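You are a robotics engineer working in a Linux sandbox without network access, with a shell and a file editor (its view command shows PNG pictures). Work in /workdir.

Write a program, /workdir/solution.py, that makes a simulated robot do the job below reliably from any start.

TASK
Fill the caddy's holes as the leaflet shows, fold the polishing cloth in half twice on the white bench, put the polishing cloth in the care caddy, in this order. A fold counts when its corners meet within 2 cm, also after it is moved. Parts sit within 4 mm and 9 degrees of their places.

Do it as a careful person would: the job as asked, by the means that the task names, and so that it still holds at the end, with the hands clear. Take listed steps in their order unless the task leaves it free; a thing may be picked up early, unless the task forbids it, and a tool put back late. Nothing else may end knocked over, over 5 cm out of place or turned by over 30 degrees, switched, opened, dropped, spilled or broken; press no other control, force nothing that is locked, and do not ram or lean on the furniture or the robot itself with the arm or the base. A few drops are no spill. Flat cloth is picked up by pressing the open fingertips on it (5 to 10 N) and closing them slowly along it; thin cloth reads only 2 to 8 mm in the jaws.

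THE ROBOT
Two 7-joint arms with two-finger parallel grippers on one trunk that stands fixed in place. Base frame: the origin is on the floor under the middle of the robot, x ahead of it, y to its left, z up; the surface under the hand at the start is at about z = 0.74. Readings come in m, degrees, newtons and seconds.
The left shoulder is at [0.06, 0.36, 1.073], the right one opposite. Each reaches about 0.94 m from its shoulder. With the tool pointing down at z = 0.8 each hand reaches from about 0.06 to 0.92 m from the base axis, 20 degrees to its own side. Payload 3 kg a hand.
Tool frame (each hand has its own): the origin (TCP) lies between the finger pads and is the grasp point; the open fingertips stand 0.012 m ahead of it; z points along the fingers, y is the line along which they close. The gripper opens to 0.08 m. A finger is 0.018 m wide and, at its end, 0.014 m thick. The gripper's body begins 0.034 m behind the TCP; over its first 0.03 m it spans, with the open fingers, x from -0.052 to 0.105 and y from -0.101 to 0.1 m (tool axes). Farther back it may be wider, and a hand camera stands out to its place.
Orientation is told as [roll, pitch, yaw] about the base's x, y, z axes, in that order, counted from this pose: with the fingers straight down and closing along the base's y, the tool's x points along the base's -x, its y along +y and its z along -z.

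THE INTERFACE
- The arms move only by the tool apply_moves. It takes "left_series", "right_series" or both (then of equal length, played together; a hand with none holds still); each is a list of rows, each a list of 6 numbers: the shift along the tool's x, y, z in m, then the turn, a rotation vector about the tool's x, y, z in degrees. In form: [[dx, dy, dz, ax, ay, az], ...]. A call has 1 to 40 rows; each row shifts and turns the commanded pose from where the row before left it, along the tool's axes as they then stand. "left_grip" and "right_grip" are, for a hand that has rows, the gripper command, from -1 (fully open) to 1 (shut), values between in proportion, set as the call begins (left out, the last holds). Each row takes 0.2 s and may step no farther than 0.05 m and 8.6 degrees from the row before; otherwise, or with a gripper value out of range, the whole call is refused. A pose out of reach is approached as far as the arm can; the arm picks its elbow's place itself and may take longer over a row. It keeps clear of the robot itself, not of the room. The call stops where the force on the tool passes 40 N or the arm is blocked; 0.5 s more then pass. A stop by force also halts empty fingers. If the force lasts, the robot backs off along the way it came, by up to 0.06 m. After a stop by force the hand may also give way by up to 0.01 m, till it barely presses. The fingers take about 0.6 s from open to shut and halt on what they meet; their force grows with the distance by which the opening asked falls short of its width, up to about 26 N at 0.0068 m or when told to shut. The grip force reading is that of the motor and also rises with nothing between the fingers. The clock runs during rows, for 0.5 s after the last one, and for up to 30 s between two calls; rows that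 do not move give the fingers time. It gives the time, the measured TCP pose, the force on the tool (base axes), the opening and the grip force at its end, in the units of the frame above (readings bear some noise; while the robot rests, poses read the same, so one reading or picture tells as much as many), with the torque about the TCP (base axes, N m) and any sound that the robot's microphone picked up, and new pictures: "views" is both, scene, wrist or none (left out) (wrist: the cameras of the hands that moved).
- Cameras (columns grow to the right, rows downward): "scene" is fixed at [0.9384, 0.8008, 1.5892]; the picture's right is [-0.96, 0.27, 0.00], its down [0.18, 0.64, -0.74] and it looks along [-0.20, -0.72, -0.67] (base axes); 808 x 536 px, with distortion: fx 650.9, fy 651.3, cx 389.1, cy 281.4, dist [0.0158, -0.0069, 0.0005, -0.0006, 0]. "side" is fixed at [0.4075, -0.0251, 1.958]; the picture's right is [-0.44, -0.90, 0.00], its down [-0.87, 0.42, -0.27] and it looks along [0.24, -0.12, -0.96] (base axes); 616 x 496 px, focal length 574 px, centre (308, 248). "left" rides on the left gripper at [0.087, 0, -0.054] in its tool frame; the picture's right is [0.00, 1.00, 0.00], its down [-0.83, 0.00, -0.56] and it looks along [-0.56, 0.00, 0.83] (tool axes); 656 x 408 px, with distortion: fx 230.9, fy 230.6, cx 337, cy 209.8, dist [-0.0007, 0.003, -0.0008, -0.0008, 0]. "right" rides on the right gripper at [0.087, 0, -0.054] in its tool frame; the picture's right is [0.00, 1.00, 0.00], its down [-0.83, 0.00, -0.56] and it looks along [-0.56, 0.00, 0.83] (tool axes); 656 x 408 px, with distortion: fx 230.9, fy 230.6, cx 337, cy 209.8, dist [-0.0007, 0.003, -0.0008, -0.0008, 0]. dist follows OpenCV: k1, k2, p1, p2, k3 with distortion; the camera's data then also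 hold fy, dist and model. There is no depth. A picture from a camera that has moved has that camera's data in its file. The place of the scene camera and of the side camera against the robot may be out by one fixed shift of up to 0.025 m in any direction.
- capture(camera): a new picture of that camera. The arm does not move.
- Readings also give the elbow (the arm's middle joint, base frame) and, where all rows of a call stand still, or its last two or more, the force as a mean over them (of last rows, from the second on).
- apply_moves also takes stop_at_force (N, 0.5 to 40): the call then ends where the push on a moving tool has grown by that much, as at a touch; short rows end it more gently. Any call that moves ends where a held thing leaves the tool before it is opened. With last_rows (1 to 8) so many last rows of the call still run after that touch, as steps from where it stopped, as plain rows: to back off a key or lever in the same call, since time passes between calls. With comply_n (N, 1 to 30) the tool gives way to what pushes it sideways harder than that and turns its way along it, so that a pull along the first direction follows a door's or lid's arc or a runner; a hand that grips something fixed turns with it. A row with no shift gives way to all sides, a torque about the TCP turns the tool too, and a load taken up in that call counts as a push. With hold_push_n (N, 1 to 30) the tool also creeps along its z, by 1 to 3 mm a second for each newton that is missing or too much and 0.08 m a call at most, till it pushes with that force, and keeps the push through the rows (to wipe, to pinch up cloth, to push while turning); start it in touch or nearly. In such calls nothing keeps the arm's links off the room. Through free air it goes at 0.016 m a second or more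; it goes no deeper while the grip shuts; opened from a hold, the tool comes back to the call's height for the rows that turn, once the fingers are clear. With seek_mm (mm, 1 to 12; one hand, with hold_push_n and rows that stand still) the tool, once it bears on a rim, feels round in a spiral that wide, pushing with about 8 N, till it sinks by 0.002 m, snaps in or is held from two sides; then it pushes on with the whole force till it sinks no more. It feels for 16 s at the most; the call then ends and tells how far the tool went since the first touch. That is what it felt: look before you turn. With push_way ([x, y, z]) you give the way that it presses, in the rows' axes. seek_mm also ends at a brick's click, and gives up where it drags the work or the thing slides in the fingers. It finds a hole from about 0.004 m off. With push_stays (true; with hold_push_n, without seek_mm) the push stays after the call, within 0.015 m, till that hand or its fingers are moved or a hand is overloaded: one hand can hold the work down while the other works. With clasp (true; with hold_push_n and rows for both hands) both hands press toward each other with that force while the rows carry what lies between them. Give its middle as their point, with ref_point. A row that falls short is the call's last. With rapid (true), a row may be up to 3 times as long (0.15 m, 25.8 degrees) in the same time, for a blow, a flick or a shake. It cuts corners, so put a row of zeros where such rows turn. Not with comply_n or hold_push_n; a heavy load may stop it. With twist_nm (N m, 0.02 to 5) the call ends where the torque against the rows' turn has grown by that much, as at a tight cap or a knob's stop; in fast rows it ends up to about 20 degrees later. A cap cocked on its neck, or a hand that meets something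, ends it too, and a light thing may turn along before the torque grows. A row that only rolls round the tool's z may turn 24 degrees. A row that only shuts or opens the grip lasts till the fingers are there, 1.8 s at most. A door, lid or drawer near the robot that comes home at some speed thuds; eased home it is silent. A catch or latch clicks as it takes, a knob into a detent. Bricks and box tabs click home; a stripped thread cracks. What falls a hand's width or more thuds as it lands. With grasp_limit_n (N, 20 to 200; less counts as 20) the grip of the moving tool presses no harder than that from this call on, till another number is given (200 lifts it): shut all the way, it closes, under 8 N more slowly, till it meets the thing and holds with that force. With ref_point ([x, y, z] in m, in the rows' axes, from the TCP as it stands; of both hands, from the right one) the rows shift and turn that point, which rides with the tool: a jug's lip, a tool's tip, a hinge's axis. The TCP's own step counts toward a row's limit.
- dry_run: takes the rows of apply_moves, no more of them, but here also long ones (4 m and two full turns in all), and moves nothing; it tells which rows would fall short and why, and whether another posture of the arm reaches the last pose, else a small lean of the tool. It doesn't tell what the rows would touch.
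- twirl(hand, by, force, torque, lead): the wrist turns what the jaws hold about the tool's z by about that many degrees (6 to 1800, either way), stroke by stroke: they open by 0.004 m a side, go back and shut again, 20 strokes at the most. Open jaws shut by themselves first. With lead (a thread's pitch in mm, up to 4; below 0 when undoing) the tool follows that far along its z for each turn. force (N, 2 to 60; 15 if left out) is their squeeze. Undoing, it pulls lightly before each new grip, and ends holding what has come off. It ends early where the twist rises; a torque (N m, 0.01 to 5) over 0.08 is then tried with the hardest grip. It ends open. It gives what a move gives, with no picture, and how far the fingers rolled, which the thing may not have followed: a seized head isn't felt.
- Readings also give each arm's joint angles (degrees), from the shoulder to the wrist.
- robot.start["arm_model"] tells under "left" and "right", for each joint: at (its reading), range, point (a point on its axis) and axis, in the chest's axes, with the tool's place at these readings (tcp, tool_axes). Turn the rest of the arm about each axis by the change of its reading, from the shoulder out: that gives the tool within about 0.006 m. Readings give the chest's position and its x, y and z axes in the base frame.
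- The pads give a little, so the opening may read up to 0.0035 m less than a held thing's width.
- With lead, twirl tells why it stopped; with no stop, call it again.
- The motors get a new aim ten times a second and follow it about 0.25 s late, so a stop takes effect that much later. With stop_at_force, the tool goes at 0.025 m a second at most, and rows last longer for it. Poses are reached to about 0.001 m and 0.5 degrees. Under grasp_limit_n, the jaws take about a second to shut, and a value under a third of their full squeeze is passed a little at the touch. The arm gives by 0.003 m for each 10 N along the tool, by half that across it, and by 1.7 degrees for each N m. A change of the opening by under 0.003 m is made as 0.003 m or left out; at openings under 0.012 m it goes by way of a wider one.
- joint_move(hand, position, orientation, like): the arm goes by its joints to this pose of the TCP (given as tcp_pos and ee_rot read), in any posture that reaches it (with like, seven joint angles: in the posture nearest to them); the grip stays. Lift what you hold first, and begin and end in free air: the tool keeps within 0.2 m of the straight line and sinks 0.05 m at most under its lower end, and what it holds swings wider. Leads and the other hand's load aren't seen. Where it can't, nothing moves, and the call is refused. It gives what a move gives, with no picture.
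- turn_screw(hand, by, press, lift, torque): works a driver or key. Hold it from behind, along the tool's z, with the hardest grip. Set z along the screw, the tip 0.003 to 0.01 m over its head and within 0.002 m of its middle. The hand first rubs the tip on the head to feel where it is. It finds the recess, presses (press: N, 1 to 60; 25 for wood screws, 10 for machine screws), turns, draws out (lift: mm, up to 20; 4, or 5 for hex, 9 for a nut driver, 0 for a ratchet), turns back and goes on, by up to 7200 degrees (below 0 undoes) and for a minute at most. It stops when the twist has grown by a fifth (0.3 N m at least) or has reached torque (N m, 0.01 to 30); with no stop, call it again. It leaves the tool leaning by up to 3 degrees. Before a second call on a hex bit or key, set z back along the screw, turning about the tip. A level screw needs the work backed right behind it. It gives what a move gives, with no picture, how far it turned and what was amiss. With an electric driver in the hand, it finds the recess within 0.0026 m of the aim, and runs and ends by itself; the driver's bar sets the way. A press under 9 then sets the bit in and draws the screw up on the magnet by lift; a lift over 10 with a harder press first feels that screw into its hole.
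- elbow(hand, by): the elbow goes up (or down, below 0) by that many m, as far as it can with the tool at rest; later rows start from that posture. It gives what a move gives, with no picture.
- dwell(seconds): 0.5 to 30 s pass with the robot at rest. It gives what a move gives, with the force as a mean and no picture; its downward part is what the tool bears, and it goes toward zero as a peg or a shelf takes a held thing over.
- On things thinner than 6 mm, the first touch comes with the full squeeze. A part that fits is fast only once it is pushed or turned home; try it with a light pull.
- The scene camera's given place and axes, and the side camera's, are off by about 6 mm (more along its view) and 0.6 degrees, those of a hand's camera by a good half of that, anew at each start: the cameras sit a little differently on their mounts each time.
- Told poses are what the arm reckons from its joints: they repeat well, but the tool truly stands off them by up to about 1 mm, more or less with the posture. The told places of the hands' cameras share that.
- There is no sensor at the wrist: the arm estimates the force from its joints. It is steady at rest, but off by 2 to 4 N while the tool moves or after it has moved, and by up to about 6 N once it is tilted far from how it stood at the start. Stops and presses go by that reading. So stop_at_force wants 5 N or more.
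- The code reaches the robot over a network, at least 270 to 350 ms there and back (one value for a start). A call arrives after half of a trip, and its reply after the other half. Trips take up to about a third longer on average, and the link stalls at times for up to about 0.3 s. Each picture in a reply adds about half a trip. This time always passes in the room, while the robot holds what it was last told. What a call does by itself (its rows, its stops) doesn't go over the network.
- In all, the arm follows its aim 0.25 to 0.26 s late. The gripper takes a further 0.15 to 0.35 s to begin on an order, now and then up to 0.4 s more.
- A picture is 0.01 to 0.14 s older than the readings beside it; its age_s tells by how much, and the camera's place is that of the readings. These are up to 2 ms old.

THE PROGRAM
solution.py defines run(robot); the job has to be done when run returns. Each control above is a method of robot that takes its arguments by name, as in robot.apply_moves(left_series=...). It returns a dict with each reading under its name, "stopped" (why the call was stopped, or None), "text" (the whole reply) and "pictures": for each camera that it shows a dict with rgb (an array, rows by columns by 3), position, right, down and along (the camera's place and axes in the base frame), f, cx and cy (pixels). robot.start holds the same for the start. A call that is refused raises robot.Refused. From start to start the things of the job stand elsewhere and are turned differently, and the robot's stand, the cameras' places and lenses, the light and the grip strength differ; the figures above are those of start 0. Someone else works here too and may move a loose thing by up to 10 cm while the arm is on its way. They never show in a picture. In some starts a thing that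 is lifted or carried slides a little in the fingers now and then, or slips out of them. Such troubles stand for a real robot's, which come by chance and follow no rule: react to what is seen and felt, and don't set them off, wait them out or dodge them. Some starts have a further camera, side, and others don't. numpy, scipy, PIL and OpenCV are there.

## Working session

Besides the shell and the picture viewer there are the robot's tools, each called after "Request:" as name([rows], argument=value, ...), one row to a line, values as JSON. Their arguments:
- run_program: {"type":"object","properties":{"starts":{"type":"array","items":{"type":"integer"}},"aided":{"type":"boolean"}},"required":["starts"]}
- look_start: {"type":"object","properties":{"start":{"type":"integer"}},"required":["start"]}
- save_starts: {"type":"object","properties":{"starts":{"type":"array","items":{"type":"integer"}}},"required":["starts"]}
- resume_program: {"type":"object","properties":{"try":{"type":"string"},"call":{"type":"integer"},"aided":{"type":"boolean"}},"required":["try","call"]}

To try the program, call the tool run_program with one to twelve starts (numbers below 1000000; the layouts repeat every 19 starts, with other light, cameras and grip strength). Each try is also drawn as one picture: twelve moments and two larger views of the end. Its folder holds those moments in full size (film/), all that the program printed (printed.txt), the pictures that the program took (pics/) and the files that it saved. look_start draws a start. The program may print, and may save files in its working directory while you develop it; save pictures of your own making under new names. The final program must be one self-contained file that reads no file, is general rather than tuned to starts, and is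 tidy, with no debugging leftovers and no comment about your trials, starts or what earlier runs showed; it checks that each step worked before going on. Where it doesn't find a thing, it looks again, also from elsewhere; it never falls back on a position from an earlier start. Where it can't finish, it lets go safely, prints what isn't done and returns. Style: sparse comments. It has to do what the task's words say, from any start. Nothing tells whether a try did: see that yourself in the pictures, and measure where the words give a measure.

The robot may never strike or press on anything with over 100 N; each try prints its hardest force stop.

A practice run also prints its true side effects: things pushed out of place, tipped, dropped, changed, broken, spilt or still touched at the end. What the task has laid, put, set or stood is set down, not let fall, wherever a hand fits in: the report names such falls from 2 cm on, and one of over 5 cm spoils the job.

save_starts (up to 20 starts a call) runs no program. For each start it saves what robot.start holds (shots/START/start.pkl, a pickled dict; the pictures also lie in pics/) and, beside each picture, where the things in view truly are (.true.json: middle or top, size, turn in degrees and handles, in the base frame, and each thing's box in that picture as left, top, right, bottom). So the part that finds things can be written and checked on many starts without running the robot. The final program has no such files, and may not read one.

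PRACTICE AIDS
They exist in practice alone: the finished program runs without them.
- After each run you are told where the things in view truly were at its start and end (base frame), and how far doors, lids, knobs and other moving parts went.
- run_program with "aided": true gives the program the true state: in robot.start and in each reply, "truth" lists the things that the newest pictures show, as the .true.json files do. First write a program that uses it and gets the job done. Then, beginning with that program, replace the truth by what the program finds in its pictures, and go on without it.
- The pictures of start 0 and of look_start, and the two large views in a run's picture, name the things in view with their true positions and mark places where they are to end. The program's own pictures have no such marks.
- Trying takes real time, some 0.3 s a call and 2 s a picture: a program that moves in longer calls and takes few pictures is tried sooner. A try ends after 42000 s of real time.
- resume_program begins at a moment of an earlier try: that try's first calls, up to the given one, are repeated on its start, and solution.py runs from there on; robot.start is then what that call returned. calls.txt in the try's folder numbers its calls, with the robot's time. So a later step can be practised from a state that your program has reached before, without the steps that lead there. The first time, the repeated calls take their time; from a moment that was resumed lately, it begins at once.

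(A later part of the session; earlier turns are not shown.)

```bash
cd /workdir; cat src/f_cloth.py; cat dev/var.py dev/z_full.py dev/dbg.py dev/build.sh
```

```text
# Fingertip paths as (advance, height) in m; the roll is in degrees.
LAY = [(0, 0.135, 1), (0.02, 0.118, 1), (0.045, 0.098, 1), (0.07, 0.075, 0.75), (0.095, 0.05, 0.5), (0.118, 0.026, 0.25),
       (0.135, 0.012, 0.1), (0.145, 0.008, 0)]
PEEL = [(0.001, 0.023), (0.005, 0.058), (0.016, 0.095), (0.038, 0.124), (0.07, 0.133)]
ARC = [(-0.111, 0.116), (-0.08, 0.1), (-0.058, 0.081), (-0.038, 0.06), (-0.022, 0.039), (-0.01, 0.019), (-0.003, 0.006), (0, 0)]
HANG = [(0.005, 0.025, 26), (0.02, 0.06, 20), (0.05, 0.1, 12), (0.07, 0.135, 4), (0.08, 0.17, 0), (0.08, 0.29, 0)]
DRAPE = [(0, 0.128), (0.03, 0.118), (0.06, 0.102), (0.085, 0.082), (0.108, 0.056), (0.125, 0.03), (0.137, 0.01), (0.148, 0)]
ROLL, LEAN, TWIST = 28, 10, 45
OVERHANG, OVERHANG4, GAP, GAP4 = 0.018, 0.018, 0.008, 0.006
INSET, SPAN, PULL, SHORT, LAND, IRON, ASIDE = 0.016, 0.116, 0.0, 0.0, 0.009, 0.025, 0.0


def by_tips(p, R):
    return p - TIP * R[:, 2], R


def astride(middle, yaw, lean=0.0, roll=0.0, half=0.131):
    """Both hands back to back on a line, the left one toward that bearing."""
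    return {"left": by_tips(middle + heading(yaw) * half, about(heading(yaw), roll) @ ori(yaw - 180)),
            "right": by_tips(middle - heading(yaw) * half, ori(yaw, lean))}


def sideways(hand, roll=0.0, lean=0.0):
    """Jaws closing along x with the camera outward; a roll tips the fingers away from the robot."""
    return about(Y, -roll) @ ori(90 if hand == "right" else -90, lean)


class Folder(Filler):
    """Folds the cloth and lays it in the caddy's tray."""

    def together(self, stands, **options):
        return self.follow({h: [s[h] for s in stands] for h in stands[0]}, **options)

    def see_cloth(self, yaw=90, z=1.0, level=FLAT):
        """The cloth's border from above."""
        for _ in range(5):
            if self.cloth is None:
                self.cloth = rough_cloth(self.look(SURVEY + [((0.55, 0.15, 1.05), 60)]))
                continue
            view = self.look([(at(self.cloth + heading(yaw) * 0.02, z), yaw)], lean=-20)[0]
            border, area = outline(view, self.cloth, level)
            before, self.cloth = self.cloth, border.mean(0) if area > 0.008 else None
            if self.cloth is not None and norm(self.cloth - before) < 0.04:
                return border
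        raise Trouble("the cloth was not found")

    def drag(self, p, yaw, to, turn=0.0):
        """Press the right hand's open fingertips on the cloth and slide it."""
        DBG.tag = 'drag'  #D
        self.travel("right", at(p, 0.8), ori(yaw), grip=0.08)
        self.go("right", at(p, FLAT + TIP + 0.008), ori(yaw), step=0.02)
        self.rest(["right"], 5, hold_push_n=5)
        z = self.pose("right")[0][2]
        way = [(at(q, z), ori(yaw + turn)) for q in (p + 0.3 * (to - p), to)]
        self.follow({"right": way}, step=0.008, turn=4, hold_push_n=5)
        self.shift(["right"], Z * 0.08, step=0.02)

    def pinch_middle(self):
        """Pinch both ends of the flat cloth's middle line; return that line's middle and bearing."""
        for _ in range(6):
            DBG.tag = 'flat'  #D
            border = self.see_cloth(180, 1.04)
            c = corners(border, 0)
            DBG.cloth('flat', c)  #D
            if abs(norm(c - np.roll(c, 1, 0)) - 0.3).max() > 0.04:
                raise Trouble("the cloth does not lie flat")
            yaw = bearing(c[0] + c[3] - c[1] - c[2])
            middle = c.mean(0) + heading(yaw - 90) * 0.0015
            lack = 0.012 - ease("right", *astride(middle, yaw)["right"])
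            if lack > 0:
                spot = c[1] + unit(middle - c[1]) * 0.075
                self.drag(spot, yaw + 45, spot + unit(c[1] - middle) * (lack + 0.015))
                self.cloth = middle
                continue
            DBG.tag = 'pinch'  #D
            for hand in ("right", "left"):
                self.travel(hand, *astride(at(middle, 0.9), yaw, half=0.14)[hand], grip=0.04)
            self.together([astride(at(middle, FLAT + 0.05), yaw)] * 3, views="wrist")
            if unmoved(self.view("right"), border) and self.together([astride(at(middle, FLAT + 0.001), yaw)], step=0.02):
                for count, opening in ((3, None), (1, 0.028), (1, 0.016), (4, 0.0)):
                    self.rest(HANDS, count, grip=opening, hold_push_n=7)
                L('# held', mm([self.width(h) for h in HANDS]))  #D
                if all(0.0013 < self.width(h) < 0.003 for h in HANDS):
                    return middle, yaw
                self.rest(HANDS, 2, grip=0.05)
            L('# pinch again')  #D
            self.shift(HANDS, Z * 0.1, step=0.02)
        raise Trouble("the cloth could not be pinched")

    def lane(self):
        """y of the strip's fold: clear of the other things and within the left arm's reach."""
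        balls = self.balls()
        balls = balls[(balls[:, 0] < self.edge + 0.38) & (balls[:, 2] > BENCH)]
        y = (balls[:, 1] + balls[:, 3] + np.where(balls[:, 2] > HOLDER_TOP, 0.12, 0.05)).max(initial=-0.02)
        while ease("left", *astride(np.array([self.edge + 0.135, y, FLAT]), 0)["left"]) < 0.02 and y < 0.2:
            y += 0.005
        return y

    def first_fold(self):
        """Lift the middle line and lay the doubled cloth down with one end over the bench's edge."""
        middle, yaw = self.pinch_middle()
        hem = np.array([self.edge - OVERHANG + 0.156, self.lane() + 0.155, FLAT])
        way = [astride(middle + Z * z, yaw) for z in (0.015, 0.04, 0.075, 0.11, 0.145, 0.16)]
        way += [astride(middle + (hem + Y * 0.02 - middle) * u + Z * 0.16, yaw * (1 - u), LEAN * u) for u in np.linspace(0, 1, 14)[1:]]
        twist = TWIST
        while twist > 0 and min(ease("left", *astride(hem - Y * u + Z * z, 0, 0, twist * roll)["left"]) for u, z, roll in LAY) < 0.015:
            twist -= 5
        L('# twist', twist)  #D
        DBG.tag = 'hoist'  #D
        self.together(way + [astride(hem + Y * 0.02 + Z * 0.16, 0, LEAN, twist)] * 4, views="wrist")
        DBG.cloth('hoist')  #D
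        DBG.tag = 'lay'  #D
        self.together([astride(hem - Y * u + Z * z, 0, LEAN, twist * roll) for u, z, roll in LAY])
        self.rest(HANDS, 3, grip=0.05)
        self.shift(HANDS, Z * 0.14, step=0.025)
        (left, _), (right, _) = self.pose("left"), self.pose("right")
        DBG.tag = 'apart'  #D
        self.together([{"left": (left + a, ori(turn - 180)), "right": (right + b, ori(turn))} for a, b, turn in (
            ([0, 0.08, 0.02], [0, -0.08, 0.06], 10), ([-0.02, 0.2, 0.05], [0.04, -0.12, 0.08], 50), ([-0.06, 0.28, 0.08], [0.1, -0.1, 0.1], 90))])
        self.cloth = hem - Y * 0.08

    def overhang(self, border, y):
        return self.edge - border[abs(border[:, 1] - y) < 0.008, 0].min(initial=1)

    def scoop(self, hand, y, gap, lean=0.0):
        """Slip one finger under the cloth where it overhangs the bench's edge, and close on it."""
        R = sideways(hand, ROLL, lean)
        across = R[:, 1] * np.sign(R[0, 1])

        def stand(out, z, opening=0.08):
            return by_tips(np.array([self.edge - gap - out, y, FLAT + z]) + across * opening / 2, R)

        DBG.tag = 'to scoop'  #D
        self.follow({hand: sweep(hand, self.pose(hand), stand(0.035, 0.08))[1:]}, grip=0.08)
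        DBG.tag = 'low'  #D
        self.follow({hand: [stand(0.045, 0.03), stand(0.035, -0.005), stand(0.022, -0.025)]}, step=0.015, views="wrist")
        DBG.tag = 'scoop'  #D
        self.follow({hand: [stand(0.001, -0.024), stand(0, 0.003)]}, step=0.005)
        for opening in (0.062, 0.044, 0.026):
            self.go(hand, *stand(0, 0.003, opening), step=0.004, grip=opening)
        self.rest([hand], 1, grip=0.013)
        self.rest([hand], 3, grip=0.0, views="wrist")
        L('# scooped', hand, mm(self.width(hand)))  #D
        p, R = self.pose(hand)
        return p + TIP * R[:, 2]

    def let_fall(self, hands, ahead):
        """Open, and smooth the held edge down with the rear fingers."""
        DBG.tag = 'loose'  #D
        self.rest(hands, 2, grip=0.018 if IRON else 0.04)
        if IRON:
            self.shift(hands, ahead * IRON, step=0.007, grip=0.03)
        self.shift(hands, Z * 0.13, step=0.02)

    def second_fold(self):
        """Take the strip's near corners and lay them on the far ones."""
        DBG.tag = 'strip'  #D
        border = self.see_cloth()
        c = corners(border, 0)
        DBG.cloth('strip', c)  #D
        y = {"left": c[0, 1] - INSET, "right": c[0, 1] - INSET - SPAN}
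        over = self.overhang(border, y["left"])
        L('# over', mm([self.overhang(border, y[h]) for h in HANDS]), 'edge err', mm(self.edge - DBG.edge()))  #D
        self.travel("right", np.array([self.edge + 0.08, y["right"] - 0.2, 1.0]), sideways("right"))
        lean, tips = {"left": 0, "right": LEAN}, {}
        for hand in HANDS:
            tips[hand] = self.scoop(hand, y[hand], GAP, lean[hand])
            DBG.tag = 'upright'  #D
            self.go(hand, *by_tips(tips[hand] + Z * 0.004, sideways(hand, 0, lean[hand])), turn=5)
        DBG.cloth('scooped', origin=tips["left"])  #D
        if min(self.width(h) for h in HANDS) < 0.0007:
            raise Trouble("the strip's corners could not be gripped")

        def stand(p):
            return {h: by_tips(p - Y * SPAN * (h == "right"), sideways(h, 0, lean[h])) for h in HANDS}

        start, pull = at(tips["left"], FLAT), PULL
        while ease("right", *stand(start + X * (0.265 - pull))["right"]) < 0.015 and pull < 0.08:
            pull += 0.005
        DBG.tag = 'lift'  #D
        way = [stand(start + X * (u - pull * z / 0.133) + Z * z) for u, z in PEEL]
        self.together(way + way[-1:] * 2, step=0.02, views="wrist")
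        far = corner(outline(self.view("right"), start + X * 0.2)[0], 45)
        DBG.cloth('lifted %.3f' % pull, origin=far)  #D
        end = far - X * (over + start[0] - self.edge + SHORT) - Y * (INSET + 0.002) + Z * LAND
        DBG.tag = 'arc'  #D
        self.together([stand(end + X * u + Z * z) for u, z in ARC], step=0.02, views="wrist")
        DBG.cloth('landed', origin=far)  #D
        self.let_fall(HANDS, X)
        DBG.cloth('fold2', origin=far)  #D
        self.cloth = far - [0.075, 0.075, 0]

    def to_edge(self):
        """Turn the square's loose edges to the robot and slide them over the bench's edge; return where to grip."""
        DBG.tag = 'square'  #D
        c = corners(self.see_cloth(z=0.95), 0)
        DBG.cloth('square', c)  #D
        yaw = bearing(c[3] - c[0])
        spot = (c[0] + c[3]) / 2 + heading(yaw - 90) * 0.045
        self.cloth = np.array([self.edge + 0.06, c[:, 1].mean() + 0.01, FLAT])
        self.drag(spot, yaw + 90, at([self.edge + 0.045 - OVERHANG4, self.cloth[1]], FLAT), 90 - yaw)
        for _ in range(4):
            DBG.tag = 'edge'  #D
            border = self.see_cloth(z=0.95)
            c = corners(border, 0)
            y = (c[0, 1] + c[1, 1]) / 2
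            over = self.overhang(border, y + ASIDE)
            DBG.cloth('edge %.1f' % (over * 1000), origin=np.array([self.edge, y + ASIDE, FLAT]))  #D
            if abs(over - OVERHANG4) < 0.004:
                return y + ASIDE, over
            spot = np.array([self.edge + max(0.03, 0.045 - over), y, FLAT])
            self.drag(spot, 180, spot + X * (over - OVERHANG4))
        raise Trouble("the folded cloth could not be brought to the bench's edge")

    def lay_in_tray(self):
        y, over = self.to_edge()
        tips = self.scoop("right", y, GAP4)
        DBG.cloth('scooped4', origin=tips)  #D
        flap = over + tips[0] - self.edge
        DBG.tag = 'hang'  #D
        self.follow({"right": [by_tips(tips + X * u + Z * z, sideways("right", roll)) for u, z, roll in HANG]}, step=0.025, views="wrist")
        DBG.cloth('hung')  #D
        middle = at(self.caddy, TRAY + LAND + 0.002) - heading(self.caddy[2]) * 0.03
        lo, hi = yaw_range("right", middle)
        yaw = self.caddy[2] if (self.caddy[2] - lo) % 360 < hi - lo else self.caddy[2] + 180
        R = ori(yaw)
        end = middle + R[:, 1] * (0.08 - flap) + heading(yaw) * ASIDE
        way = [by_tips(end + R[:, 1] * (u - DRAPE[-1][0]) + Z * z, R) for u, z in DRAPE]
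        DBG.tag = 'carry'  #D
        self.follow({"right": sweep("right", self.pose("right"), (at(way[0][0], 1.05), R))[1:] + [(at(way[0][0], 0.93), R)] * 3}, step=0.03, views="wrist")
        DBG.tag = 'tray'  #D
        self.follow({"right": way}, step=0.02, views="wrist")
        DBG.cloth('down')  #D
        self.let_fall(["right"], R[:, 1])
        self.cloth = middle
        DBG.tag = 'end'  #D
        border = self.see_cloth(yaw, 0.97, TRAY + 0.005)
        DBG.cloth('END %s' % mm((border.mean(0) - middle) @ R[:, :2]))  #D


PARTS = True
VAR = [{}, dict(TWIST=0, IRON=0, ASIDE=.03, GAP=.011), dict(TWIST=60, PULL=-.025, IRON=.04, OVERHANG=.016, GAP=.006, OVERHANG4=.015, GAP4=.004),
       dict(TWIST=30, SPAN=.11, LEAN=13, IRON=0, LAND=.012, ASIDE=.045, OVERHANG=.02), dict(SPAN=.122, PULL=-.025, LEAN=8, LAND=.006, ASIDE=.015, OVERHANG4=.021, ROLL=24), dict(TWIST=60, IRON=.015, LAND=.012, ASIDE=.03, OVERHANG4=.015)]


def run(robot):
    try:
        no = int(os.getcwd().split('start')[-1]); V = VAR[no % len(VAR)]; globals().update(V); L(V)
        job = Folder(robot); DBG.tag = 'start'; DBG.see(robot.start); DBG.tag = 'survey'
        job.survey()
        for name in KINDS if PARTS else []:
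            try: job.stow(name); DBG.part('seated %.0f' % job.reading['clock'], name, hole_place(job.caddy, name, SOCKET), Z, 0)
            except Trouble: L('!! crash', traceback.format_exc()); job.rest(HANDS, 2, grip=.08); break
        job.first_fold(); job.second_fold(); job.lay_in_tray(); job.park('right'); L('## clock', job.reading['clock'])
    except Exception: L('!! crash', traceback.format_exc())


import os, pickle, time, traceback  #D
np.set_printoptions(precision=4, suppress=True, linewidth=200)  #D
def L(*a): print(*a, file=open('log.txt', 'a'))  #D
def mm(v): return np.round(np.asarray(v) * 1000, 1).tolist()  #D
class DBG:  #D
    T = {}; rec = []; tag = ''  #D
    @staticmethod  #D
    def see(r):  #D
        for t in r.get('truth') or []: DBG.T[t['name'] + ('T' if 'top' in t else '')] = t  #D
        if r.get('pictures'):  #D
            DBG.rec.append({'tag': DBG.tag, 'truth': dict(DBG.T), 'seen': [t['name'] for t in r.get('truth') or []], 'pics': {c: {k: v for k, v in p.items() if k != 'rgb'} for c, p in r['pictures'].items()}, **{k: v for k, v in r.items() if k.startswith(('left_', 'right_'))}})  #D
            pickle.dump(DBG.rec, open('rec.pkl', 'wb'))  #D
    @staticmethod  #D
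    def call(r, rows):  #D
        DBG.see(r)  #D
        for h in rows: L(' ', DBG.tag, h[0], r[h + '_tcp_pos'], r[h + '_ee_rot'], 'F', r[h + '_contact_force'], 'w', r[h + '_grip_width'], r['clock'], 'J', np.round(r[h + '_joint angles']).astype(int).tolist(), '!! ' + r['stopped'] if r['stopped'] else '', [l for l in r['text'].split('\n') if 'sound' in l or 'heard' in l] or '')  #D
    @staticmethod  #D
    def true(name): return next(t for n, t in DBG.T.items() if all(w in n for w in name.split()) and ('holder' in name or 'holder' not in n) and 'centre' in t)  #D
    @staticmethod  #D
    def part(tag, name, foot, axis, q):  #D
        try: t = DBG.true(name); e = mm(foot + axis * height(name) / 2 - t['centre']), t['tilt']  #D
        except Exception: e = foot  #D
        L('#', tag, name, e, None if axis is None else round(axis[2], 2), round(q, 2))  #D
    @staticmethod  #D
    def hole(name, p):  #D
        if DBG.T: t = DBG.true('caddy'); L('# hole', name, mm((p - hole_place((*t['centre'][:2], t['yaw'] + 90), name))[:2]))  #D
    @staticmethod  #D
    def edge(): return DBG.T['white benchT']['top'][0] - .35 if DBG.T else 0  #D
    @staticmethod  #D
    def cloth(tag, seen=None, origin=None):  #D
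        mi = lambda v: str(np.round(np.asarray(v) * 1000).astype(int).tolist()).replace(' ', '')  #D
        T = DBG.T.get('polishing cloth')  #D
        if not T: return L('##', tag, '' if seen is None else mi(seen[:, :2]))  #D
        C = np.array(T['own_corners']); D = max(norm(a - c) for a in C for c in C)  #D
        if tag == 'flat': return L('## flat', mi((seen - C)[:, :2]))  #D
        if tag == 'strip': return L('## strip near', mi(C[[1, 2]] - seen[0]), 'far', mi(C[[0, 3]] - seen[3]), 'over', mi(DBG.edge() - C[[1, 2], 0]), 'seen', mi((seen - seen[0])[1:, :2]), mi(seen[0, 1]))  #D
        L('##', tag, mi(C - (at(C[3], .741) if origin is None else origin)), T['top_z'], T['lies_open'], 'D', mi(D))  #D
#!/bin/bash
# build.sh TAIL...  -> dev build;  build.sh final -> clean program
cd /workdir
if [ "$1" = final ]; then cat src/*.py | grep -v '#D$' > solution.py
else cat src/a_head.py dev/dbg.py $(ls src/*.py | grep -v -e a_head -e z_run) "$@" > solution.py; fi
python -m py_compile solution.py && wc -l solution.py
```

```bash
cd /workdir; cat src/d_bench.py src/e_fill.py
```

```text
PARK = {"left": (np.array([0.5, 0.48, 1.06]), ori(-60)), "right": (np.array([0.5, -0.48, 1.06]), ori(60))}
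SURVEY = [((0.62, -0.02, 1.04), -65), ((0.66, 0, 1.04), 0), ((0.66, -0.3, 1.04), 0), ((0.66, -0.26, 1.04), 90),
          ((0.7, -0.2, 1.05), 170)]
BENCH_BOX = (0.3, 1.0, -0.55, 0.4)


class Bench(Arms):
    """What is known of the things on the bench, and moving and looking among them."""

    def __init__(self, robot):
        super().__init__(robot)
        self.fix = {h: np.zeros(6) for h in HANDS}
        self.parts, self.seated = {}, []
        self.caddy = self.holder = self.leaflet = self.edge = self.cloth = None

    def view(self, hand):
        return View(self.reading["pictures"][hand], self.fix[hand], self.pose(hand), self.width(hand))

    def balls(self, skip=None):
        poses = {**self.parts, **{n: (hole_place(self.caddy, n, SOCKET), Z) for n in self.seated}}
        balls = [part_balls(n, *pose) for n, pose in poses.items() if n != skip]
        if self.caddy is not None:
            middle, row, side = at(self.caddy, RIM - 0.002), heading(self.caddy[2]), heading(self.caddy[2] + 90)
            balls += [slab_balls(middle + row * 0.102, row * 0.03, side * 0.128), slab_balls(middle - row * 0.131, row * 0.002, side * 0.128)]
            balls += [slab_balls(middle + side * s, row * 0.131, side * 0.002) for s in (-0.127, 0.127)]
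        if self.holder is not None:
            balls.append(slab_balls(at(self.holder, HOLDER_TOP - 0.002), heading(self.holder[2]) * 0.081, heading(self.holder[2] + 90) * 0.017))
        return np.vstack(balls + [[[0, 0, 0, 0]] if self.leaflet is None else self.leaflet])

    def travel(self, hand, p, R, load=None, **options):
        """Cross at the lowest clear height; load is a held part with its foot and axis in tool axes."""
        here, turned = self.pose(hand)
        balls = self.balls(load and load[0])
        own = load and part_balls(*load)[::2]

        def clear(q, B):
            near = balls[norm(balls[:, :3] - q) < 0.3]
            if load and len(near):
                held = q + own[:, :3] @ B.T
                if (norm(held[:, None] - near[:, :3]) - own[:, 3:] - near[:, 3]).min() < 0.025:
                    return False
            return hand_gap(q, B, 0.05, near) > 0.018

        for z in np.arange(min(here[2], p[2]), 1.1, 0.01):
            ends = (at(here, max(z, here[2])), turned), (at(p, max(z, p[2])), R)
            if all(clear(*pose) for pose in sweep(hand, *ends, 10, 0.02)[1:-1]):
                break
        else:
            ends = (at(here, 1.1), turned), (at(p, 1.1), R)
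        return self.follow({hand: sweep(hand, *ends) + [(p, R)] * 3}, **options)

    def park(self, hand):
        if not self.near(hand, PARK[hand], 0.03):
            self.shift([hand], Z * max(0.0, 0.96 - self.pose(hand)[0][2]))
            self.travel(hand, *PARK[hand], grip=0.08)

    def look(self, stands, load=None, lean=-5):
        hand = "right"
        self.park("left")
        views = []
        for p, yaw in stands:
            p, R = np.array(p), ori(yaw, lean)
            while ease(hand, p, R) < 0.02 and p[0] > 0.4:
                p = p - unit(at(p - SHOULDER[hand], 0)) * 0.01
            while hand_gap(p, R, 0.08, self.balls()) < 0.03:
                p = p + [-0.01, 0, 0.005]
            if not self.travel(hand, p, R, load, grip=None if load else 0.08, views="wrist"):
                self.rest([hand], 2, views="wrist")
            views.append(self.view(hand))
        return views

    def look_at(self, spot, load=None, z=0.98):
        yaws = (-50, 40, 130)
        return self.look([(at(spot - heading(yaw) * 0.05, z), yaw) for yaw in yaws], load)

    def survey(self):
        views = [self.view("right")]
        for shift in (0, -0.08, 0.08):
            views += self.look([(np.add(p, [0, shift, 0]), yaw) for p, yaw in SURVEY])
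            self.leaflet = find_leaflet(views) if self.leaflet is None else self.leaflet
            if self.find_caddy(views, calibrate=True) or self.find_caddy(views, rough_caddy(views, KINDS), True):
                self.locate(views, BENCH_BOX, [n for n in KINDS if n not in self.parts])
                self.edge = find_edge(views, 0.0)
                if len(self.parts) == len(KINDS) and self.leaflet is not None and self.edge:
                    break
        else:
            raise Trouble("the caddy, its parts, the leaflet and the bench's edge were not all found")
        self.cloth = rough_cloth(views)
        marker, brush = self.parts["marker"][0], self.parts["brush"][0]
        self.holder = np.r_[(0.75 * marker + 0.25 * brush)[:2], bearing(brush - marker)]

    def find_caddy(self, views, guess=None, calibrate=False):
        """Update the caddy's pose from its empty holes; tell whether they are where expected."""
        caddy = self.caddy if guess is None else guess
        if caddy is None:
            return False
        empty = [n for n in KINDS if n not in self.seated]
        for within in (0.008, 0.003):
            seen = [(v, n, spot_hole(v, hole_place(caddy, n), KINDS[n].hole[1] / 1000, within)) for v in views for n in empty]
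            seen = [s for s in seen if s[2] is not None]
            if len({s[1] for s in seen}) < (1 if len(views) == 1 else (len(empty) + 1) // 2):
                return False
            caddy = fit_caddy(seen, caddy, self.fix["right"] if calibrate else None)
        self.caddy = caddy
        return True

    def locate(self, views, box, names):
        """Find the parts, standing or lying; return those that were found."""
        found = []
        for name in names:
            taken = [part_balls(n, *self.parts[n]) for n in self.parts if n in found or n not in names]
            taken += [part_balls(n, hole_place(self.caddy, n, SOCKET), Z) for n in self.seated]
            taken = np.vstack(taken + [[[0, 0, 0, 0]] if self.leaflet is None else self.leaflet])
            best = seek_part(views, name, box, False, taken)
            if best[2] < 0.53:
                best = max(best, seek_part(views, name, box, True, taken), key=lambda b: b[2])
            DBG.part('locate', name, *best)  #D
            if best[2] > 0.45:
                self.parts[name] = best[:2]
                found.append(name)
        return found

    def search(self, name, spot):
        """Look for a part around the spot, and failing that over the whole bench."""
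        DBG.tag = 'search ' + name  #D
        self.parts.pop(name, None)
        for wide in (False, True, False, True):
            views = self.look(SURVEY) if wide else self.look_at(spot)
            self.find_caddy(views)
            hole = hole_place(self.caddy, name, SOCKET)
            if refine_part(views, name, hole, Z, 0.002)[2] > 0.33:
                self.parts[name] = hole, Z
                return
            box = BENCH_BOX if wide else (spot[0] - 0.2, spot[0] + 0.2, spot[1] - 0.2, spot[1] + 0.2)
            if not self.locate(views, box, [name]):
                continue
            foot, axis = self.parts[name]
            middle = foot + axis * height(name) / 2
            if axis[2] > 0.99 and not wide:
                return
            spot, views = middle, self.look_at(middle, z=0.94)
            if self.locate(views, (spot[0] - 0.08, spot[0] + 0.08, spot[1] - 0.08, spot[1] + 0.08), [name]):
                return
            del self.parts[name]
        raise Trouble(f"the {name} was not found")


# lean: of the hand when the part stands upright; foot: the part's foot in tool axes.
Grip = namedtuple("Grip", "lean foot")
Stance = namedtuple("Stance", "score p R foot axis")
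PROBES = [(0, 0), (2.5, 0), (-2.5, 0), (0, 2.5), (0, -2.5), (2.6, 2.6), (-2.6, -2.6), (2.6, -2.6), (-2.6, 2.6),
          (5, 0), (-5, 0), (0, 5), (0, -5)]


def grips(name, axis):
    hold = Z * KINDS[name].hold[0] / 1000
    if axis[2] > 0.99:
        return [Grip(lean, -hold @ ori(0, lean)) for lean in (0, -12, 12, -24, 24, -36, 32, -48, 42, 52)]
    found = []
    for lean in (48, 58, -62, -70, -78, 75, -88, 88):
        tilt = np.radians(90 - abs(lean))
        short = max(0.0, TIP * np.cos(tilt) + 0.01 * np.sin(tilt) + 0.001 - radius(name))
        found.append(Grip(lean, (X * short * np.sign(lean) - hold) @ ori(0, lean)))
    return found


def stances(hand, foot, axis, grip, opening, balls):
    """Hand poses that have the part at this pose, the roomiest first."""
    if axis[2] > 0.99:
        turns = [ori(yaw, grip.lean) for yaw in np.arange(*yaw_range(hand, foot), 10)]
    else:
        turns = [about(np.cross(Z, axis), np.degrees(np.arccos(axis[2]))) @ ori(bearing(axis) + 180 * (grip.lean < 0), grip.lean)]
    near, found = balls[norm(balls[:, :3] - foot) < 0.35], []
    for R in turns:
        p = foot - R @ grip.foot
        slack = min(ease(hand, p, R), ease(hand, p + Z * 0.1, R))
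        gap = hand_gap(p, R, opening, near) if slack > 0.002 else -1
        if gap > 0:
            found.append(Stance(min(gap, 0.018) + 2 * min(gap, 0.008) + 0.3 * min(slack, 0.05), p, R, foot, axis))
    return sorted(found, key=lambda s: -s.score)


class Filler(Bench):
    """Puts the parts into the caddy's holes."""

    def free_spots(self, balls):
        spots = grid(np.arange(self.edge + 0.1, 0.72, 0.03), np.arange(-0.15, 0.26, 0.03), [BENCH]).reshape(-1, 3)
        room = norm(spots[:, None, :2] - balls[:, :2]).min(1)
        room[norm(spots[:, :2] - self.caddy[:2]) < 0.2] = 0
        return spots[np.argsort(0.1 * norm(spots - [0.6, 0, BENCH]) - np.minimum(room, 0.12))[:2]]

    def destinations(self, hand, name, grip):
        """Stances at the part's hole, or else at a free spot where it can be gripped anew."""
        balls, opening = self.balls(name), KINDS[name].hold[1] / 1000 + 0.012
        found = stances(hand, hole_place(self.caddy, name, SOCKET), Z, grip, opening, balls)
        if found:
            return found
        spots = self.free_spots(balls)
        goals = [(s, Z, 0.1) for s in spots]
        if abs(grip.lean) > 55:
            goals += [(spots[0] + Z * radius(name) - heading(a) * 0.05, heading(a), 0.2) for a in (-60, -90, -120)]
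        found = [s._replace(score=s.score - cost) for foot, axis, cost in goals for s in stances(hand, foot, axis, grip, opening, balls)]
        return sorted(found, key=lambda s: -s.score)

    def route(self, hand, stops):
        way, last = [], self.pose(hand)
        for stop in stops:
            way += sweep(hand, (at(last[0], max(last[0][2], 0.95)), last[1]), (at(stop.p, 0.95), stop.R), 90) + [(stop.p, stop.R)]
            last = stop.p, stop.R
        return way

    def plan(self, name):
        foot, axis = self.parts[name]
        balls, opening = self.balls(name), KINDS[name].hold[1] / 1000 + 0.022
        for hand in ("right", "left"):
            options = []
            for grip in grips(name, axis):
                sources = stances(hand, foot, axis, grip, opening, balls)
                for goal in self.destinations(hand, name, grip)[:12] if sources else []:
                    for source in sources:
                        turning = len(sweep(hand, source[1:3], goal[1:3], 30)) + len(sweep(hand, self.pose(hand), source[1:3], 30)) / 2
                        options.append((source.score + goal.score - 1e-4 * abs(grip.lean) - 6e-4 * turning, grip, source, goal))
            options.sort(key=lambda o: -o[0])
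            while options:
                _, grip, source, goal = options[0]
                if self.reaches(hand, self.route(hand, [source, goal])):
                    L('# plan', name, hand, grip.lean, round(source.score, 3), round(goal.score, 3), goal.foot)  #D
                    return hand, grip, source
                L('# no reach', hand, grip.lean)  #D
                bad = 2 if not self.reaches(hand, self.route(hand, [source])) else 3
                options = [o for o in options if o[1] is not grip or angle_between(o[bad].R, options[0][bad].R) > 25]
        raise Trouble(f"no way was found to grip the {name}")

    def pick(self, name, checked):
        """Grip the part; return the hand and the grip, or None if it is not where it was seen."""
        hand, grip, stance = self.plan(name)
        width, p, R = KINDS[name].hold[1] / 1000, stance.p, stance.R
        DBG.tag = 'hover ' + name  #D
        self.park("left" if hand == "right" else "right")
        if not self.travel(hand, at(p, max(0.895, p[2] + 0.06)), R, grip=width + 0.022, views="wrist"):
            return None
        foot, _, quality = refine_part([self.view(hand)], name, stance.foot, stance.axis)
        DBG.part('hover', name, foot, _, quality)  #D
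        off = norm(foot - stance.foot)
        if quality < (0.15 if checked else 0.3) or (off > (0.003 if hand == "right" else 0.008) and not checked):
            return None
        if hand == "right" and stance.axis[2] > 0.99 and off < 0.003:
            p = p + (foot - stance.foot) / 2
        DBG.tag = 'down ' + name  #D
        if self.go(hand, p, R, step=0.02, stop_at_force=12) or self.go(hand, p, R, step=0.005, stop_at_force=8):
            self.rest([hand], 1, grip=0.0)
            if abs(self.width(hand) - width + 0.001) < 0.005:
                return hand, grip
            self.rest([hand], 1, grip=width + 0.022)
        self.shift([hand], Z * 0.08, step=0.02)
        return None

    def holds(self, hand):
        return self.width(hand) > 0.008 and "left the tool" not in (self.reading["stopped"] or "")

    def carry(self, hand, name, grip, lying):
        """Bring the part over its destination; return the stance there, or None if the part was lost."""
        DBG.tag = 'carry ' + name  #D
        self.shift([hand], Z * 0.035, step=0.012)
        for attempt in range(6):
            if not self.holds(hand):
                return None
            load = (name, grip.foot, Z @ ori(0, grip.lean))
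            goals = sorted(self.destinations(hand, name, grip)[:12], key=lambda s: 6e-4 * len(sweep(hand, self.pose(hand), s[1:3], 30)) - s.score)
            goal = next((s for s in goals if self.reaches(hand, self.route(hand, [s]))), None)
            if goal is None:
                break
            eye = goal.p + Z * 0.11 + goal.R @ CAMERA
            ahead, slant = np.cross(goal.R[:, 1], Z), np.radians(10 + max(grip.lean, 0.65 * grip.lean))
            back = np.clip((eye - goal.foot) @ ahead + (eye[2] - RIM) * np.tan(slant), -0.1, 0.06)
            if not any(self.travel(hand, goal.p + Z * 0.11 - ahead * b, goal.R, load, views="wrist") or not self.holds(hand) for b in (back, 0)):
                continue
            if not self.holds(hand):
                return None
            view = self.view(hand)
            p, R = view.tool
            foot, axis = held_pose(view, name, p + R @ load[1], R @ load[2])
            DBG.part('held %s' % (DBG.held,), name, foot, axis, 0)  #D
            swing = np.degrees(np.arcsin(np.cross(R @ load[2], axis) @ R[:, 1]))
            if abs(swing) > (3 if lying else 10):
                grip = Grip(grip.lean + swing, (foot - p) @ R)
                continue
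            slide = (p + R @ load[1] - foot) @ axis
            goal = goal._replace(p=goal.p + goal.axis * slide * (slide > 0.004))
            if goal.foot[2] != SOCKET or hand == "left":
                return goal
            before = self.caddy
            if not self.find_caddy([view]):
                self.shift([hand], Z * 0.06)
                views = self.look_at(hole_place(self.caddy, name), load, 1.03)
                self.find_caddy(views) or self.find_caddy(views, rough_caddy(views, [n for n in KINDS if n not in self.seated], before[2]))
                if attempt < 1 or norm(self.caddy[:2] - before[:2]) > 0.008:
                    continue
                self.travel(hand, goal.p + Z * 0.11, goal.R, load)
            hole = hole_place(self.caddy, name, SOCKET)
            DBG.hole(name, hole)  #D
            return goal._replace(p=goal.p + hole - goal.foot, foot=hole) if self.holds(hand) else None
        if self.holds(hand):
            raise Trouble(f"the {name} could not be brought to its hole")
        return None

    def sink(self, hand, p, R, rim):
        """Lower the held part toward p till it bears on something; return the height left over p."""
        for _ in range(3):
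            self.go(hand, p - Z * 0.004, R, step=0.003, stop_at_force=6)
            left = self.pose(hand)[0][2] - p[2]
            if not 0.004 < left < rim - 0.005 or not self.holds(hand):
                break
        return left

    def set_down(self, hand, name, goal):
        """Lower the part into its hole, feeling round the rim for it, or onto the bench."""
        DBG.tag = 'in ' + name  #D
        rim = RIM - SOCKET if goal.foot[2] == SOCKET else 0.02
        ahead, start = unit(np.cross(goal.R[:, 1], Z)), rim + 0.005
        self.follow({hand: [(goal.p + Z * z, goal.R) for z in (0.11, rim + 0.025)]}, step=0.025)
        for a, b in PROBES:
            if not self.holds(hand):
                return False
            aim = goal.p + (ahead * a + goal.R[:, 1] * b) / 1000
            if self.pose(hand)[0][2] < aim[2] + start:
                self.go(hand, at(self.pose(hand)[0], aim[2] + start), goal.R)
            self.go(hand, aim + Z * start, goal.R, step=0.005, stop_at_force=8)
            left = self.sink(hand, aim, goal.R, start - 0.005)
            L('# probe', name, a, b, mm(left))  #D
            if left < start - 0.014 or goal.foot[2] != SOCKET:
                return self.holds(hand)
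            start = max(start, left + 0.006)
        return False

    def stow(self, name):
        checked = False
        for _ in range(8):
            spot = self.parts[name][0]
            if self.parts[name][1][2] > 0.99 and norm((spot - hole_place(self.caddy, name))[:2]) < 0.004:
                del self.parts[name]
                self.seated.append(name)
                return
            held = self.pick(name, checked)
            if held:
                hand, grip = held
                lying = self.parts.pop(name)[1][2] < 0.99
                for _ in range(3):
                    goal = self.carry(hand, name, grip, lying)
                    if not goal or self.set_down(hand, name, goal) or not self.holds(hand):
                        break
                else:
                    raise Trouble(f"the {name} did not go into its hole")
                spot, placed = self.pose(hand)[0], self.holds(hand)
                DBG.tag = 'up ' + name  #D
                self.rest([hand], 1, grip=KINDS[name].hold[1] / 1000 + 0.012)
                self.go(hand, at(spot, max(0.91, spot[2] + 0.03)), self.pose(hand)[1], step=0.025, views="wrist")
                if placed:
                    self.parts[name], spot = (goal.foot, goal.axis), goal.foot
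                    if spot[2] == SOCKET and refine_part([self.view(hand)], name, spot, Z, 0.002)[2] > 0.22:
                        continue
            self.search(name, spot)
            checked = True
        raise Trouble(f"the {name} could not be stowed")
```

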